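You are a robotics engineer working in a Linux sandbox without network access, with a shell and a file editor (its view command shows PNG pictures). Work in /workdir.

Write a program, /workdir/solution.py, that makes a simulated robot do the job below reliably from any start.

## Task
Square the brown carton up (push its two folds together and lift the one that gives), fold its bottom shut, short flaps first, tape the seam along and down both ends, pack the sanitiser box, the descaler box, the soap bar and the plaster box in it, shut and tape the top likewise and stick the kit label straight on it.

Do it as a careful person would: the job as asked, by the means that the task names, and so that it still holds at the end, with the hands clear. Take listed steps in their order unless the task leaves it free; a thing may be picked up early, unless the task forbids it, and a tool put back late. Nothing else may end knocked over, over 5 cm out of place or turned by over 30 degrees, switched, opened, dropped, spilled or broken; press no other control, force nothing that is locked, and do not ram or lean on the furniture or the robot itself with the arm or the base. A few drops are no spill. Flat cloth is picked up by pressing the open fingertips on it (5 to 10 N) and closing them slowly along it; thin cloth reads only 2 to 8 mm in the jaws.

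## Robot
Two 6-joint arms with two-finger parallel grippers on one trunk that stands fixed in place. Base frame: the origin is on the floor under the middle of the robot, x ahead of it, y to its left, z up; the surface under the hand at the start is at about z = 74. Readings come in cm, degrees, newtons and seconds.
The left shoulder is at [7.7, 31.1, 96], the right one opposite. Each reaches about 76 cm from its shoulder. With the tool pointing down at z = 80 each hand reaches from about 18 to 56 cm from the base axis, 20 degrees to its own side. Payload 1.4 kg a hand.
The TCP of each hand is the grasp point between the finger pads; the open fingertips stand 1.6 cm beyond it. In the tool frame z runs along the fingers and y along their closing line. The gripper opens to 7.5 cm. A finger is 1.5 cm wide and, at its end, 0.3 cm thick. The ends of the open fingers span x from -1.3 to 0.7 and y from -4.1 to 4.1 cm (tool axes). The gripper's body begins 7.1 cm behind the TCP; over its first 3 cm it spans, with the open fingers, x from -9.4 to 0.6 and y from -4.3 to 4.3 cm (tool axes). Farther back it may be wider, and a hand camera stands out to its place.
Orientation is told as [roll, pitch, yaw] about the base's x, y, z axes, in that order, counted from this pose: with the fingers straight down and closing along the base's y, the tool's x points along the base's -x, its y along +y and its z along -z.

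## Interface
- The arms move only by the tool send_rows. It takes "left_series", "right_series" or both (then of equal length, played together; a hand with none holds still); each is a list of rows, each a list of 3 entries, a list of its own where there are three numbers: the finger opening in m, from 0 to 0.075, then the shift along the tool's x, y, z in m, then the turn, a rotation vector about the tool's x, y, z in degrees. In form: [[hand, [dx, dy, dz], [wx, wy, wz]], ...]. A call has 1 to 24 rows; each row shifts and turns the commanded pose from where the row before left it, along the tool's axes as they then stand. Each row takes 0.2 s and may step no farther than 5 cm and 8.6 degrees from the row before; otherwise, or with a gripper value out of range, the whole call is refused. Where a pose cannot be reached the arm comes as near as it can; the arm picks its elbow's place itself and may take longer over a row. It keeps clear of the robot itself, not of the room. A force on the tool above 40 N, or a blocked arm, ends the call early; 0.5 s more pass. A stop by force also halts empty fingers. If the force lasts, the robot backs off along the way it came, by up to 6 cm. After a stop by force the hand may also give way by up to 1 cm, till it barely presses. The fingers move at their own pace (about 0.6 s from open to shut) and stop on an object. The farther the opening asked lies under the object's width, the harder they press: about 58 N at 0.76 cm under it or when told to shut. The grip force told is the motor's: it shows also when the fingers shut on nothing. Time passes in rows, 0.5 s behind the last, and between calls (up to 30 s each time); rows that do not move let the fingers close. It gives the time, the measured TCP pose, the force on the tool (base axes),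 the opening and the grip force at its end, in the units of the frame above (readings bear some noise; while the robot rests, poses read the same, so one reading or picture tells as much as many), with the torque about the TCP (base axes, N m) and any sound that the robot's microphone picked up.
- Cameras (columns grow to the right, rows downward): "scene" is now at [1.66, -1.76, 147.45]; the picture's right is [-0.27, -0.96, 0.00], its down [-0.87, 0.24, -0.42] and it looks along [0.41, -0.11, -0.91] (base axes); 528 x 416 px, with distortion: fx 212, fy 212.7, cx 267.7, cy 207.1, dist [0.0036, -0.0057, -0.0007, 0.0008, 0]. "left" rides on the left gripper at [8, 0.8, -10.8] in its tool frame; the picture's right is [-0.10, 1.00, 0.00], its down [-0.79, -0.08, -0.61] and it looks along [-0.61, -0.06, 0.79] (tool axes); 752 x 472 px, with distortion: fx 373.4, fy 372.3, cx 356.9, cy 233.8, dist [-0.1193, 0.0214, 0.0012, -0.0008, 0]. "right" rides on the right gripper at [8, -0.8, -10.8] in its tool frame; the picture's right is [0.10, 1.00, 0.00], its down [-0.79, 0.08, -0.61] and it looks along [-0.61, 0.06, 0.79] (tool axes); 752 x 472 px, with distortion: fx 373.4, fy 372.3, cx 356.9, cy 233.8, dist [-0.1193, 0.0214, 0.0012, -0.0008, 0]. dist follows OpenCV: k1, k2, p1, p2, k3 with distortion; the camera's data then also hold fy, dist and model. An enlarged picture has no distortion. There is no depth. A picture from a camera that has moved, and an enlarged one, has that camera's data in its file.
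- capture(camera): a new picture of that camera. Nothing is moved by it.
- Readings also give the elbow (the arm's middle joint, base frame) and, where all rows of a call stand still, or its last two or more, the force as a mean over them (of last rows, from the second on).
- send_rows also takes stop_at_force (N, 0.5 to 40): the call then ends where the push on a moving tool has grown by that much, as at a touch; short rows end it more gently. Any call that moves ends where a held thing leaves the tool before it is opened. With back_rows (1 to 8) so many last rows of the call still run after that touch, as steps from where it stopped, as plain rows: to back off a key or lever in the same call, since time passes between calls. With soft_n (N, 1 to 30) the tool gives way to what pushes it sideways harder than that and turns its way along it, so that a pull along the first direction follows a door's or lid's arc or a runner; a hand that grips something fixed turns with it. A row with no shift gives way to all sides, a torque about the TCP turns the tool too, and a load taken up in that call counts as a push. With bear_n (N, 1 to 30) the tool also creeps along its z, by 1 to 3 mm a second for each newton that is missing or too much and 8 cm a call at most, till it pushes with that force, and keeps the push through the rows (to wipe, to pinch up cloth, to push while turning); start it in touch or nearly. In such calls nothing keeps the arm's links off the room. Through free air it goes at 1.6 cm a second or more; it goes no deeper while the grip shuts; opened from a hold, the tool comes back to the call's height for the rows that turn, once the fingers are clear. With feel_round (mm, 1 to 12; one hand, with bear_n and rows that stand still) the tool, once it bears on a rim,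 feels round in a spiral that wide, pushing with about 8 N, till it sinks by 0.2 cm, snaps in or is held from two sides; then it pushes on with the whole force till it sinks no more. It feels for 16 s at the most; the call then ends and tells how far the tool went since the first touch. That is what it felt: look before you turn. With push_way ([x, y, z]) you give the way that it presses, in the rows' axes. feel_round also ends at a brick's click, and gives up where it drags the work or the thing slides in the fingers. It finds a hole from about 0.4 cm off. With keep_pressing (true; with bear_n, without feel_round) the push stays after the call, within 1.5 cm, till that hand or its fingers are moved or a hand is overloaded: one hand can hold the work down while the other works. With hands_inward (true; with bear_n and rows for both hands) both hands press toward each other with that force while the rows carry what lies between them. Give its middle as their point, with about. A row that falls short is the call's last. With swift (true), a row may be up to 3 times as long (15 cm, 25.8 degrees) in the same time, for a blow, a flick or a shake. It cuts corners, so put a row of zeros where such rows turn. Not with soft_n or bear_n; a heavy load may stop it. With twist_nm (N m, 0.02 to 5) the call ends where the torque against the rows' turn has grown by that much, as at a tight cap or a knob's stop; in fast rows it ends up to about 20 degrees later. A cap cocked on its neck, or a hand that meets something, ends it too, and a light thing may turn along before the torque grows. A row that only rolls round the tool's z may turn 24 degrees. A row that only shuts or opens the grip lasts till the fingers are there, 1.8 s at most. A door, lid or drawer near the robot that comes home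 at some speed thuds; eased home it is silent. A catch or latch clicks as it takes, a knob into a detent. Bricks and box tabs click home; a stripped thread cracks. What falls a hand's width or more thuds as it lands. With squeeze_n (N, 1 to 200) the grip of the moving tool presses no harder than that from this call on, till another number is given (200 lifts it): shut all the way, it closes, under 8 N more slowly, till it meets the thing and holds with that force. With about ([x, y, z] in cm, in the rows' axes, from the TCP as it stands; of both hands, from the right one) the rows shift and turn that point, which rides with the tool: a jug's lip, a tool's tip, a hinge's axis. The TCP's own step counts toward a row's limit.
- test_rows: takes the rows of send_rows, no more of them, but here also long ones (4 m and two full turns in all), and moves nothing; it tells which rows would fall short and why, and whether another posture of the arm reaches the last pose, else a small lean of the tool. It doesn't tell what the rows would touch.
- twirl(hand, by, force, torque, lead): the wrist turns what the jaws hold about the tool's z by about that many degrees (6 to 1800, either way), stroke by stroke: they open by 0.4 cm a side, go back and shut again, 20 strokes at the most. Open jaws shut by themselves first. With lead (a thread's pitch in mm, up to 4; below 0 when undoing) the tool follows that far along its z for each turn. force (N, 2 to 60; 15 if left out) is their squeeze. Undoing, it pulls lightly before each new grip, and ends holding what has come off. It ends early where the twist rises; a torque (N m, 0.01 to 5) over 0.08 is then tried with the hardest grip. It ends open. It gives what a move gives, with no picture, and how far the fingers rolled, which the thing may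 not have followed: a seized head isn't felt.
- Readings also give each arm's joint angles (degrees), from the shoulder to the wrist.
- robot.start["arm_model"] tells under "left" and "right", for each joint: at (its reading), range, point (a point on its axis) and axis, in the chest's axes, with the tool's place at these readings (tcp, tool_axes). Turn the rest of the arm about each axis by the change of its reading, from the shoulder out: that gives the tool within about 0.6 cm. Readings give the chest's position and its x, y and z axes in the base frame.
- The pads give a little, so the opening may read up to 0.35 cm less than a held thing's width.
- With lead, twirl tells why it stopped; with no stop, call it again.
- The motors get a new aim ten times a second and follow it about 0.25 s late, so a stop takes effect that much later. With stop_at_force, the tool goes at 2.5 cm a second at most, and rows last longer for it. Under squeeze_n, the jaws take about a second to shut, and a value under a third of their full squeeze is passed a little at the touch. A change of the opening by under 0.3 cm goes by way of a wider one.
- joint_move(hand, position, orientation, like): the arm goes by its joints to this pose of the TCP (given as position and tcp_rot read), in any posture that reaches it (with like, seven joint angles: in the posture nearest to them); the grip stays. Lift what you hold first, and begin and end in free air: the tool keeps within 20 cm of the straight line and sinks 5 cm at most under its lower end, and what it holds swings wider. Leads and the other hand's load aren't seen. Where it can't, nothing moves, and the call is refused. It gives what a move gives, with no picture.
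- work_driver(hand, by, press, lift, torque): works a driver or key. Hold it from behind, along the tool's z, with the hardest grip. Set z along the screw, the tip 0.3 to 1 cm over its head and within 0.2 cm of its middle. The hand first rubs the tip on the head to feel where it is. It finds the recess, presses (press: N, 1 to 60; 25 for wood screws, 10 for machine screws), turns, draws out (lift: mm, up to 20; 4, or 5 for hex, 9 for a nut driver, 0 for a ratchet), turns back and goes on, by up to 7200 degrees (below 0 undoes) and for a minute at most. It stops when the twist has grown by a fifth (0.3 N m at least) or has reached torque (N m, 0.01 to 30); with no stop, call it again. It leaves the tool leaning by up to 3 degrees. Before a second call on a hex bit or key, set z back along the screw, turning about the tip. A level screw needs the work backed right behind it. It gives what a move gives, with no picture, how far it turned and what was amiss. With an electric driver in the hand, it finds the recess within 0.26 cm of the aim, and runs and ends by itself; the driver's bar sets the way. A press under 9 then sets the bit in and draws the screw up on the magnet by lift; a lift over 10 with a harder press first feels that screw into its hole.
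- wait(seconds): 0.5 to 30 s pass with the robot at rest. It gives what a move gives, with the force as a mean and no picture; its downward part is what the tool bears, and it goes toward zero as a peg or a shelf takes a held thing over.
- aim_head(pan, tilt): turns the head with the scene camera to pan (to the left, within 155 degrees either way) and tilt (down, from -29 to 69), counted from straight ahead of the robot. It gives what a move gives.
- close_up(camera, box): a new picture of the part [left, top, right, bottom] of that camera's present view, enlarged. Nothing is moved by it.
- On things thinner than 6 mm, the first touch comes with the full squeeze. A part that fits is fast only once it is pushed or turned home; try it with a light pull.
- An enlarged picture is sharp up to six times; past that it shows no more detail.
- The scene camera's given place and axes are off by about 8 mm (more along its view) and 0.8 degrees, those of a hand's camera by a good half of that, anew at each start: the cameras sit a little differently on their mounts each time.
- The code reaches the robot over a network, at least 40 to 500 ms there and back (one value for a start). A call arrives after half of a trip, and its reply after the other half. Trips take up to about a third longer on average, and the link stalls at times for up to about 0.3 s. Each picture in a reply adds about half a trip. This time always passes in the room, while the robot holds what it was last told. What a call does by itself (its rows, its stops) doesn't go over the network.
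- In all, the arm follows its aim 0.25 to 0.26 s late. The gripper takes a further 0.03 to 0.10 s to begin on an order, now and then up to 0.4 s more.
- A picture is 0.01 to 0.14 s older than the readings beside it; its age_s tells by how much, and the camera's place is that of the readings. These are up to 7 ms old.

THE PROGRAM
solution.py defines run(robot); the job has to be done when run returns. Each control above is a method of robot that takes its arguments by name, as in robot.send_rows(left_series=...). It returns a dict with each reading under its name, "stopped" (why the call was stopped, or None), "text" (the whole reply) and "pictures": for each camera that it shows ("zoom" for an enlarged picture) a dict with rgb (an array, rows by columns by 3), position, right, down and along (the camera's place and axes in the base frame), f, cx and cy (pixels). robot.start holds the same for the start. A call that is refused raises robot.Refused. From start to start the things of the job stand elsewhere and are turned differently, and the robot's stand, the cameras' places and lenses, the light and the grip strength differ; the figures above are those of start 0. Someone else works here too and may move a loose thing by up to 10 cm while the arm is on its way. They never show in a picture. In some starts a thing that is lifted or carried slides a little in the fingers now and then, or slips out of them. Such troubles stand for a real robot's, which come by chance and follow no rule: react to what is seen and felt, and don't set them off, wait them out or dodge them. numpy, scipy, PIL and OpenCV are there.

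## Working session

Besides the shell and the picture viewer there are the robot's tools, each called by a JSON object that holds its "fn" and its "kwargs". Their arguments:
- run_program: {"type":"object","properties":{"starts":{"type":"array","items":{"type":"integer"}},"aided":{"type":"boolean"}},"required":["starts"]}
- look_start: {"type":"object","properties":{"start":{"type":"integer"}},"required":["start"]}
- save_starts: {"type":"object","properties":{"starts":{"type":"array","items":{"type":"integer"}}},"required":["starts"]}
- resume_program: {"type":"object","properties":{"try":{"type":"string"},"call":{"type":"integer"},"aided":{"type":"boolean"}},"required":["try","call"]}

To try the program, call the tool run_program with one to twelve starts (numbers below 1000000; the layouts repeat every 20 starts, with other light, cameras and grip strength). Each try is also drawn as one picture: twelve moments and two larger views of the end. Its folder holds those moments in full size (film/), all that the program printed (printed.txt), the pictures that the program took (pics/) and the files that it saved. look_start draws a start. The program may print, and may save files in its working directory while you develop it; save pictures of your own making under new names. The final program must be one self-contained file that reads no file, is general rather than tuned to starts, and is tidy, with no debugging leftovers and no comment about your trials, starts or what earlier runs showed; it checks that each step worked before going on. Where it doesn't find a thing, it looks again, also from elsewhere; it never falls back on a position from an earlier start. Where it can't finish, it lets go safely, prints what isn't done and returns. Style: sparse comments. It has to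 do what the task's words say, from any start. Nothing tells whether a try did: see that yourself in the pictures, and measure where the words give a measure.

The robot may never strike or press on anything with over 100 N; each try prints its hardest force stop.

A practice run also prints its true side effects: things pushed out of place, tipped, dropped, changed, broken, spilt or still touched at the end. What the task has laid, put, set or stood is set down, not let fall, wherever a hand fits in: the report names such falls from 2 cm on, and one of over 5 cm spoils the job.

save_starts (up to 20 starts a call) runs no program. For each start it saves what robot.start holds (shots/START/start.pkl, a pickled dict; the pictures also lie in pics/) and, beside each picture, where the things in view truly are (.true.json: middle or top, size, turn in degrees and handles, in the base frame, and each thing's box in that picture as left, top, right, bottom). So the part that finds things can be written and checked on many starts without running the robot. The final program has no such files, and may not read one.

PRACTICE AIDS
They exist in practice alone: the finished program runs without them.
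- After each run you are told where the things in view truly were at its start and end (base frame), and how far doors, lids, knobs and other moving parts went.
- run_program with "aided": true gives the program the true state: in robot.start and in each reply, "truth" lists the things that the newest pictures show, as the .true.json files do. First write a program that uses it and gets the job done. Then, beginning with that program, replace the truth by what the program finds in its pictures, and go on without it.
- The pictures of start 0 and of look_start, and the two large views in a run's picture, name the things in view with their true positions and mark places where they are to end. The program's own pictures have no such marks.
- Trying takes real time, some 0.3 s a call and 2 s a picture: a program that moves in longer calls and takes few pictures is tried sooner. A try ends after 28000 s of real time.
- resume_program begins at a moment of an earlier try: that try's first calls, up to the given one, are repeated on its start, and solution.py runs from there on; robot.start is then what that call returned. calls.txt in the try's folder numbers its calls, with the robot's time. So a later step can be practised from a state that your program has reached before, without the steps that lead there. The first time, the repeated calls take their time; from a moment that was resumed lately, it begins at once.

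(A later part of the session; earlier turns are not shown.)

```bash
cd /workdir; cat src/j_pack.py; sed -n 1,219p src/f_watch.py
```

```text
# ---------------------------------------------------------------- packing

def on_good(good, shift, slant, up=0.0, grip=None):
    return Way(good(shift, 0, good.floor + good.size[2] - 0.2 + up), lean(good.u, slant, -good.u), grip=grip)


class Packer(Taper):
    """Packs the goods two by two."""

    SLOTS = {'sanitiser box': (3.5, 1), 'descaler box': (3.3, -1), 'soap bar': (-5.9, -1), 'plaster box': (-6.1, 1)}

    def packing_grasp(self, good):
        """Each box is held at the end that will be nearer to the carton's middle."""
        return (1.5 - good.size[0] / 2, 10) if self.SLOTS[good.name][0] > 0 else (good.size[0] / 2 - 1.7, 6)

    def good_ease(self, name, good, *grasp):
        return self.ease(name, [on_good(good, *grasp, up, 7) for up in (0, 7)], ('table', 'arm', good.name))

    def ends(self, good):
        return [good.at(good.o, good.yaw + turn, good.floor) for turn in (0, 180)]

    def take_good(self, name, good, *grasp):
        hand = self.hands[name]
        self.travel(name, on_good(good, *grasp, 7, 7), hold=1)
        self.confirm(name, lambda view: find_good(view, good.name, good.floor), good, vec(9, 9, 0), close=True)
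        self.go(name, on_good(good, *grasp, 3), step=2)
        self.settle(name)
        self.go(name, on_good(good, *grasp), step=1)
        self.settle(name)
        self.set_grip(name, 0, squeeze_n=20)
        self.go(name, on_good(good, *grasp), hold=2)
        if abs(hand.opening - good.size[1] + 0.1) > 0.5:
            raise Trouble(f'the {good.name} is not in the jaws')
        way = on_good(good, *grasp)
        self.loads[name] = np.array([np.r_[(good.middle + a * good.u - way.p) @ way.R, 2.6] for a in (-2, 2)])
        del self.things[good.name]
        self.rescue = lambda: self.put_good(name, good, *grasp)
        self.go(name, on_good(good, *grasp, 7), step=2)

    def put_good(self, name, good, *grasp):
        if self.hands[name].opening > 2:
            self.travel(name, on_good(good, *grasp, 7))
            self.go(name, on_good(good, *grasp, 2), step=2)
            self.settle(name)
            self.go(name, on_good(good, *grasp, -0.2), step=1, hold=1)
            self.set_grip(name, 7)
            self.go(name, on_good(good, *grasp, 7))
        self.rescue, self.loads[name] = None, self.loads[name][:0]
        self.keep_good(good)
        self.park(name)

    def packable(self, good):
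        return max(self.good_ease(RIGHT, end, *self.packing_grasp(end)) for end in self.ends(good))

    def plan_relay(self, good):
        """How a hand best sets a box down nearer to where the right one can take it for packing."""
        def free(place):
            outline = place.outline((-4.5, 4.5), (-4.2, 4.2), 0.5)
            beside = (abs(self.carton.local(outline)[:, :2]) - (LONG, SHORT)).max(axis=1).min()
            return min(self.room(outline, (good.name,)), self.inside(outline), beside, 3)
        table = [good.at((x, y), yaw, 0) for x in range(22, 48, 3) for y in range(-46, 12, 3)
                 for yaw in range(-60, 91, 30)]
        places = [(min(4 * gap, self.packable(place)), place) for place in table for gap in [free(place)] if gap > 0.5]
        places += [(self.packable(place), place) for old in self.board if self.gap(old.middle) > 4
                   for place in [good.at(old.o, old.yaw, BOARD)]]
        # A place from which a second move is needed is worth little, and the more the nearer it is to the right hand.
        places = sorted(((min(worth, 9) - 0.04 * norm(place.o - good.o) if worth > 2 else
                          2 - 0.1 * norm(place.o - self.right.arm.base), place) for worth, place in places),
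                        key=lambda pair: -pair[0])
        best = (-np.inf, None)
        for name in HANDS:
            grasps = [(min(9, self.good_ease(name, end, 0, slant)) - 0.04 * abs(slant), end, slant)
                      for slant in range(-40, 41, 10) for end in self.ends(good)]
            for taking, end, slant in sorted(grasps, key=lambda grasp: -grasp[0])[:3]:
                for worth, place in places:
                    if taking < -3 or min(taking, worth) <= best[0]:
                        break
                    for turned in self.ends(place):
                        putting = self.good_ease(name, turned, 0, slant)
                        if putting > 1 and min(taking, worth, putting) > best[0]:
                            best = (min(taking, worth, putting), (name, end, turned, slant))
        return best

    def bring_near(self, name):
        """Moves a box, and first another one that is in its way, until the right hand can pack it."""
        def distance_of(good):
            return norm(good.o - self.right.arm.base)
        for _ in range(5):
            good = self.see_good(name, self.goods[name].floor)
            ease = self.packable(good)
            worth, relay = self.plan_relay(good) if ease < 4 else (ease, None)
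            if ease > 1 and worth < ease + 2:
                return good
            if not relay or worth < 0 and distance_of(relay[2]) > distance_of(good) - 3:
                others = [other for other in self.goods.values() if other.name in self.things and other.floor]
                nearest = min(others, key=distance_of, default=good)
                relay = self.plan_relay(self.see_good(nearest.name, nearest.floor))[1]
            if not relay:
                break
            hand, end, place, slant = relay
            self.take_good(hand, end, 0, slant)
            self.put_good(hand, place, 0, slant)
        raise Trouble(f'the {name} cannot be brought in reach')

    def packed(self, name):
        """Whether a box shows in the carton."""
        carton = self.carton
        view = self.look(carton.middle, vec(13, 13, 5))
        mouth = view.cover([cuboid(carton(0, 0, carton.rim), carton.R, vec(9.7, 6.7, 0))])
        return any(area > 6 for area, _ in view.blobs(view.tint(GOODS[name][0]) * mouth, TABLE + 3, 2.6))

    def pack(self, name):
        carton = self.see_standing()
        if self.attempt > 1 and self.packed(name):
            self.things.pop(name, None)
            return
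        good = self.bring_near(name)
        shift, slant = self.packing_grasp(good)
        good = max(self.ends(good), key=lambda end: self.good_ease(RIGHT, end, shift, slant))
        a, row = self.SLOTS[name]
        entry = min(a, -2.5 - shift)

        def inside(a, aside, up):
            box = good.at(carton(a, 3.1 * row * aside), carton.yaw, 0.8 + 0.4 * aside + up)
            way, tilt = on_good(box, shift, slant), rot((13 if a > 0 else 12) * row * aside * carton.u)
            return Way(box.middle + tilt @ (way.p - box.middle), tilt @ way.R)
        self.take_good(RIGHT, good, shift, slant)
        self.travel(RIGHT, inside(entry, 0, 20))
        self.confirm_carton()
        self.move(right=inside(entry, 0, 17), step=2)
        self.settle(RIGHT)
        self.move(right=[inside(entry, 0, 7), inside(entry, 1, 4.3)], step=1)
        self.settle(RIGHT)
        self.move(right=[inside(entry, 1, 1), inside(a, 1, 1)], step=1, hold=1)
        self.move(right=inside(a, 1, -0.3), step=0.7, hold=1)
        self.rescue, self.loads[RIGHT] = None, self.loads[RIGHT][:0]
        self.set_grip(RIGHT, good.size[1] + 1.2)
        self.move(right=[inside(a, 1, 4.3), inside(entry, 0, 7)], step=1)
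        self.move(right=inside(entry, 0, 19), step=2)
        self.park()
        self.see_carton()
        if not self.packed(name):
            raise Trouble(f'the {name} does not show in the carton')


# ---------------------------------------------------------------- looking

class Watcher(Mover):
    """The robot with its cameras and what it has last seen."""

    PARK = {name: Way(vec(26, 47 * side, 102), Rz(30 * side) @ Ry(-15) @ DOWN) for name, side in ((LEFT, 1), (RIGHT, -1))}
    PLATE = cuboid(vec(0, 0, 86), np.eye(3), vec(16.5, 31, 3.5))
    HAND_EYE, HAND_GAZE = vec(8, 0, -10.8), frame(vec(-0.61, 0, 0.79), X)
    REGIONS = [(vec(46, -14, TABLE), vec(28, 56, 0)), (vec(42, 16, TABLE), vec(24, 32, 4)),
               (vec(50, -52, TABLE), vec(26, 40, 0))]
    POSTURES = [(-20, 35, 100, 60, 45, 95), (0, 0, 100, 65, 70, 5), (25, -5, 100, 65, 70, -20), (55, 40, 60, 30, 55, 45),
                (45, 55, 70, 5, 55, 50), (55, 45, 80, 10, 50, -15), (50, -5, 155, -30, 70, -95), (15, 35, 80, 50, 55, -30),
                (-5, 30, 85, 70, 70, -70)]
    MOUNT_SPREAD, ZERO_SPREAD = vec(0.6, 0.6, 0.9, 0.7, 0.7, 0.7), vec(0.5, 0.45, 0.45, 1.8, 1.8, 1.8)

    def __init__(self, robot):
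        super().__init__(robot)
        self.mount, self.white, self.whole = np.zeros(6), 255.0, None
        self.carton = self.gun = self.home = self.label = self.edge = None
        self.goods, self.board = {}, []
        self.match, self.least_match = 1.0, 0.86
        self.frames = {name: picture['rgb'].shape[1::-1] for name, picture in robot.start['pictures'].items()}

    def park(self, *names):
        away = {name: norm(self.hands[name].goal.p - self.PARK[name].p) for name in names or HANDS}
        for name in sorted(away, key=away.get):
            if away[name] > 0.5:
                self.travel(name, self.PARK[name], step=4)
            self.align(name)

    def look(self, centre, half):
        """An enlarged picture from the head, with the robot itself blanked out."""
        box = self.whole.box(cuboid(centre, np.eye(3), half * np.ones(3)))
        view = View(self.call('close_up', camera='scene', box=box)['pictures']['zoom'], self.mount, self.white)
        view.hide([self.PLATE])
        for name, hand in self.hands.items():
            shoulder, elbow = hand.arm.chain(hand.q)[0][:2]
            view.hide(balls=self.balls(name, hand.q, hand.opening) + vec(0, 0, 0, 1.1))
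            view.hide(balls=np.c_[np.linspace(shoulder, elbow, 6), np.full(6, 5.5)])
        return view

    def peek(self, name):
        """A picture from a hand's camera."""
        hand = self.hands[name]
        picture = self.call('close_up', camera=name, box=[0, 0, *self.frames[name]])['pictures']['zoom']
        view, turn = View(picture, white=white_of(picture['rgb'])), hand.R @ hand.told[1].T
        view.eye, view.R = hand.p + turn @ (view.eye - hand.told[0]), turn @ view.R
        return view

    def glance(self, name, target):
        """Takes a hand's camera over a point for a picture."""
        eye = vec(np.clip(target[0] - 6, 28, 42), target[1], TABLE + 34)
        axes = [frame(target - eye, X) @ Rz(roll) @ self.HAND_GAZE.T for roll in range(0, 360, 30)]
        ways = [Way(eye - R @ self.HAND_EYE, R, grip=7.5) for R in axes]
        self.travel(name, self.choose(name, ways, lambda way: [way]), hold=2)
        view = self.peek(name)
        self.park(name)
        return view

    def sweep(self):
        """Pictures of the whole table, first from the head and then from the hands."""
        self.park()
        for region in self.REGIONS:
            yield self.look(*region)
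        for name, x, y in (LEFT, 30, 5), (LEFT, 50, 10), (LEFT, 36, 32), (RIGHT, 42, -20), (RIGHT, 42, -52):
            yield self.glance(name, vec(x, y, TABLE))

    def seek(self, what, find, half, last=None, views=()):
        """Finds a thing where it last was or else anywhere on the table, and then looks at it closely."""
        found = find(self.look(last.o + 3 * Z, half)) if last else None
        if found and norm(found.o - last.o) < 3:
            return found
        for view in itertools.chain(views, self.sweep()):
            found = find(view)
            if found:
                return find(self.look(found.o + 3 * Z, half)) or found
        raise Trouble(f'the {what} was not found')

    def calibrate(self):
        """Corrects the head camera's pose and the joints' zeros until the fingertips show where the arms have them."""
        seen, errors = [], np.zeros(18)
        spread = np.r_[self.MOUNT_SPREAD, self.ZERO_SPREAD, self.ZERO_SPREAD]

        def arms(values):
            return {LEFT: Arm(LEFT, values[6:12]), RIGHT: Arm(RIGHT, values[12:])}

        def misses(values):
            true = arms(values)
            found = [(view.remount(values[:6]).project(true[name].pose(q + true[name].offsets)[0]) - pixel) / scale
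                     for view, pixel, scale, name, q in seen]
            return np.r_[np.ravel(found) / 0.25, 0.5 * values / spread]
        self.things['unseen'] = [Block(vec(50, 0, TABLE), np.eye(3), vec(50, 100, 8))]
        for name, hand in self.hands.items():
            for q in self.POSTURES:
                self.travel(name, Way(*hand.arm.pose(vec(*q)), grip=0), step=4, hold=2)
                view, arm = self.look(hand.fingertip, vec(6, 6, 0)), arms(errors)[name]
                pixel = find_fingertip(view, *arm.pose(hand.q + arm.offsets), 3.5)
                if pixel is not None:
                    seen.append((view, pixel, view.scale(hand.p), name, hand.q))
                    errors = optimize.least_squares(misses, np.zeros(18), loss='soft_l1').x
                    self.mount = errors[:6]
            self.park(name)
        del self.things['unseen']
        fit = optimize.least_squares(misses, errors, loss='cauchy')
        if (np.hypot(*fit.fun[:-18].reshape(-1, 2).T) < 2).sum() < 10:
            raise Trouble('the fingertips were not found in the pictures')
        self.mount = fit.x[:6]
        self.left.arm, self.right.arm = arms(fit.x).values()

    def survey(self):
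        self.move(**{name: hand.swing(self.PARK[name]) for name, hand in self.hands.items()})
        self.park()
        self.call('aim_head', pan=-12, tilt=60)
        picture = self.call('capture', camera='scene')['pictures']['scene']
        self.white = white_of(picture['rgb'])
        self.whole = View(picture)
        if not self.left.arm.offsets.any():
            self.calibrate()
        self.whole.remount(self.mount)
        table, left, right = (self.look(*region) for region in self.REGIONS)
        self.see_flat([table])
        self.home = self.see_gun([right, table])
        self.see_label([left, table])
        self.board = [self.see_good(name, BOARD, [left, table]) for name in GOODS]
        self.edge = find_edge(table, self.carton)
        self.things['wall'] = [find_wall(right, self.gun).block((0, 30), (-80, 80), (0, 120))]
        table.hide([cuboid(block.centre, block.R, block.half + 1.5) for key in ('carton', 'gun', *GOODS)
                    for block in self.things[key]])
        leaflet = find_leaflet(table)
        if leaflet:
            axes = leaflet.R @ Ry(22)
            self.things['leaflet'] = [Block(leaflet.o + axes @ vec(5, 0, 15), axes, vec(5, 22.5, 16))]

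    def keep(self, carton):
        self.carton, self.things['carton'] = carton, carton.blocks()
        return carton

    def see_flat(self, views=()):
        self.match = 0.95
        return self.keep(self.seek('flat carton', find_flat, vec(21, 21, 0), self.carton, views))

    def see_carton(self, *guesses, flaps=(), corners=(), by_tape=False):
        """Fits the carton anew, as whichever of the guesses suits it best."""
        guesses = guesses or [self.carton]
        for half, turns in (19, (0,)), (32, range(-80, 100, 20)):
            fit = CartonFit(self.look(guesses[0].middle, vec(half, half, 6)))
            carton = max((fit.fit(guess, flaps, corners, guess.yaw + vec(*turns)) for guess in guesses),
                         key=lambda one: fit.score(one) + (by_tape and 10 * fit.tape_score(one)))
            self.match = fit.match(carton)
            if self.match > self.least_match:
                return self.keep(carton) if half < 20 else self.refit(carton, flaps)
            self.park()
        raise Trouble('the carton does not look as it should')

    def refit(self, carton, flaps=()):
        return self.keep(CartonFit(self.look(carton.middle, vec(19, 19, 6))).fit(carton, flaps))

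    def confirm_carton(self):
        """Just before a touch: the carton must still be where it was seen."""
        fit = CartonFit(self.look(self.carton.middle, vec(21, 21, 6)))
        if fit.match(self.carton) < self.match - 0.07:
            now = fit.fit(self.carton, yaws=[self.carton.yaw])
            if norm(now.o - self.carton.o) > 1.2 or abs(now.yaw - self.carton.yaw) > 6:
                raise Trouble('the carton has been moved')

    def confirm(self, name, find, place, half, close=False):
        """Just before a grasp: if a thing seems to have left its place, the hand makes way for a clear look."""
        now = find(self.peek(name) if close else self.look(place.o + 3 * Z, half + vec(8, 8, 0)))
        if norm(now.o - place.o) > 1.5 if now else close:
            way = self.hands[name].goal
            self.park(name)
            now = find(self.look(place.o + 3 * Z, half))
            if not now or norm(now.o - place.o) > 1:
                raise Trouble('the thing to be taken has been moved')
            self.travel(name, way)

    def keep_gun(self, gun):
        self.gun = gun
        self.things['gun'] = [gun.block((-6.2, 7), (-1.5, 1.5), (-9, 4.6)), gun.block((7, 18.2), (-3, 8), (-9, 5.8)),
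                              gun.block((18, 24.6), (-4.6, 1), (-9, 5.4))]
        if gun.roll:
            self.things['gun'][1:] = [gun.block((6, 25), (-8, 5), (-9, 6.5 if gun.roll == 180 else 13))]
        return gun

    def see_gun(self, views=()):
        def find(view):
            return find_gun(view) or (find_fallen_gun(view) if self.home else None)
        return self.keep_gun(self.seek('tape gun', find, vec(22, 22, 0), self.gun, views))

    def see_label(self, views=()):
        self.label = self.seek('label', find_label, vec(12, 12, 5), self.label, views)
        self.things['feeder'] = [self.label.block((-2.2, 9.8), (-6, 6), (-9, LABEL_HEIGHT))]
        return self.label

    def keep_good(self, good):
        self.goods[good.name], self.things[good.name] = good, [good.shape]
        return good

    def see_good(self, name, floor, views=()):
        def find(view):
            view.hide([cuboid(*block) for block in self.things.get('leaflet', ())]
                      + [self.gun.points(part) for part in (GUN_HANDLE, GUN_ROLL)])
            return find_good(view, name, floor)
        last = self.goods.get(name)
        good = self.keep_good(self.seek(name, find, vec(9, 9, 0), last, views))
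        if floor and last and min(norm(good.o - other.o) for other in [last, *self.board]) > 7:
            return self.see_good(name, 0)
        return good


class Worker(Watcher):
    """Tries steps again, with the hands brought clear in between."""

    def __init__(self, robot):
        super().__init__(robot)
        self.rescue, self.attempt = None, 1
```

```bash
cd /workdir; ls runs/120_start108 runs/120_start108/pics | head -20; for s in 100 101 107 108 109 111 112; do echo "-- $s"; ls runs/120_start$s/pics | grep png | tail -8 | tr '\n' ' '; done; tail -5 runs/120_start108/calls.txt
```

```text
runs/120_start108:
calls.txt
film
film.png
pics
printed.txt
solution.py

runs/120_start108/pics:
000_left.json
000_left.png
000_right.json
000_right.png
000_scene.json
000_scene.png
006_scene.json
006_scene.png
009_zoom.json
009_zoom.png
012_zoom.json
-- 100
502_zoom.png 505_zoom.png 506_zoom.png 507_zoom.png 508_zoom.png 512_zoom.png 514_zoom.png 531_zoom.png -- 101
337_zoom.png 339_zoom.png 347_zoom.png 384_zoom.png 385_zoom.png 387_zoom.png 395_zoom.png 432_zoom.png -- 107
563_zoom.png 596_zoom.png 597_zoom.png 602_zoom.png 603_zoom.png 606_zoom.png 608_zoom.png 626_zoom.png -- 108
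455_zoom.png 459_zoom.png 460_zoom.png 461_zoom.png 462_zoom.png 465_zoom.png 468_zoom.png 485_zoom.png -- 109
600_zoom.png 603_zoom.png 621_zoom.png 622_zoom.png 625_zoom.png 643_zoom.png 646_zoom.png 661_zoom.png -- 111
882_zoom.png 886_zoom.png 891_zoom.png 895_zoom.png 899_zoom.png 904_zoom.png 906_zoom.png 923_zoom.png -- 112
754_zoom.png 802_zoom.png 803_zoom.png 804_zoom.png 809_zoom.png 813_zoom.png 814_zoom.png 815_zoom.png 428 943.2 s send_rows
429 945.4 s send_rows
430 946.7 s send_rows
431 949.2 s send_rows
432 949.4 s close_up
```

```bash
cd /workdir; cat > tools/mont.py <<'E'
import sys,glob
from PIL import Image,ImageDraw
run,n,skip,out=sys.argv[1],int(sys.argv[2]),int(sys.argv[3]),sys.argv[4]
fs=sorted(glob.glob(f'runs/{run}/pics/*.png'),key=lambda f:int(f.split('/')[-1].split('_')[0]))
fs=fs[len(fs)-n-skip:len(fs)-skip]; c=4 if n>6 else 3; W,H=(400,315) if n>6 else (520,410)
im=Image.new('RGB',(c*W,H*((n+c-1)//c)))
for i,f in enumerate(fs):
    p=Image.open(f).convert('RGB'); p.thumbnail((W,H)); ImageDraw.Draw(p).text((3,3),f.split('/')[-1][:3],fill=(255,0,0),font_size=20); im.paste(p,(i%c*W,i//c*H))
im.save(out)
E
python tools/mont.py 120_start108 12 0 /tmp/a.png; python tools/mont.py 120_start101 8 0 /tmp/b.png; python tools/mont.py 120_start107 8 0 /tmp/c.png; python tools/mont.py 120_start111 8 3 /tmp/d.png; python tools/mont.py 120_start112 12 0 /tmp/e.png; sed -n 1,12p src/h_flaps.py >/dev/null; sed -n '/def finger_on\|def press/,$p' src/h_flaps.py | head -5; grep -n "    def \|^class \|^def " src/h_flaps.py
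```

```text
    def press(self, name, flap, axes, angle, end, force, brace, radius):
        """Bends a flap stage by stage, harder where it lags, while the other hand takes up the push."""
        aside = outward = 0.0
        for _ in range(16):
            goal, way = min(angle + 19, end), min(90, angle + 8)
5:class Flap:
8:    def __init__(self, carton, side, shift=0.0):
14:    def out(self, angle):
17:    def normal(self, angle):
20:    def point(self, angle, r, gap=0.0):
23:    def polar(self, fingertip):
29:    def pinch(self, slant, angle, back=0.0, force=ZERO, grip=None, facing=1):
34:    def approach(self, axes, angle):
37:    def stroke(self, axes, start, end):
40:    def retreat(self, axes):
45:def leaning(along, azimuth, first, last=None):
50:def steady(R):
54:def closing(angle):
59:class Folder(Squarer):
64:    def true_up(self):
73:        def way(name, grasp, place, corner, effort=0.0, back=0.0, grip=None):
86:        def both(*stations, **options):
111:    def see_standing(self, **options):
125:    def drag(self, sides):
129:        def ways(side, slant, facing):
147:    def carry(self, turn=0):
159:        def way(name, posture, place, z, t, force=5.0, gap=0.0):
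168:        def cost(posture):
176:        def both(*stations, **options):
179:        def level():
203:    def turn_over(self):
215:    def holding(self, name, side, shift=-1, bent=0):
235:    def press(self, name, flap, axes, angle, end, force, brace, radius):
257:    def fold(self, name, flap, options, start, end, hold, seconds=5):
270:    def splay(self):
286:    def raise_flap(self, flap, start, hold):
288:        def sloping(azimuth, first):
291:        def edge(axes, angle, gap=0.6, force=0.0, depth=2.2):
307:    def shut_near_flap(self):
323:    def shut_far_flap(self):
335:    def bend_long_flap(self, name):
350:        def wall(R, force=0.0, gap=0.6, z=-1.2):
```

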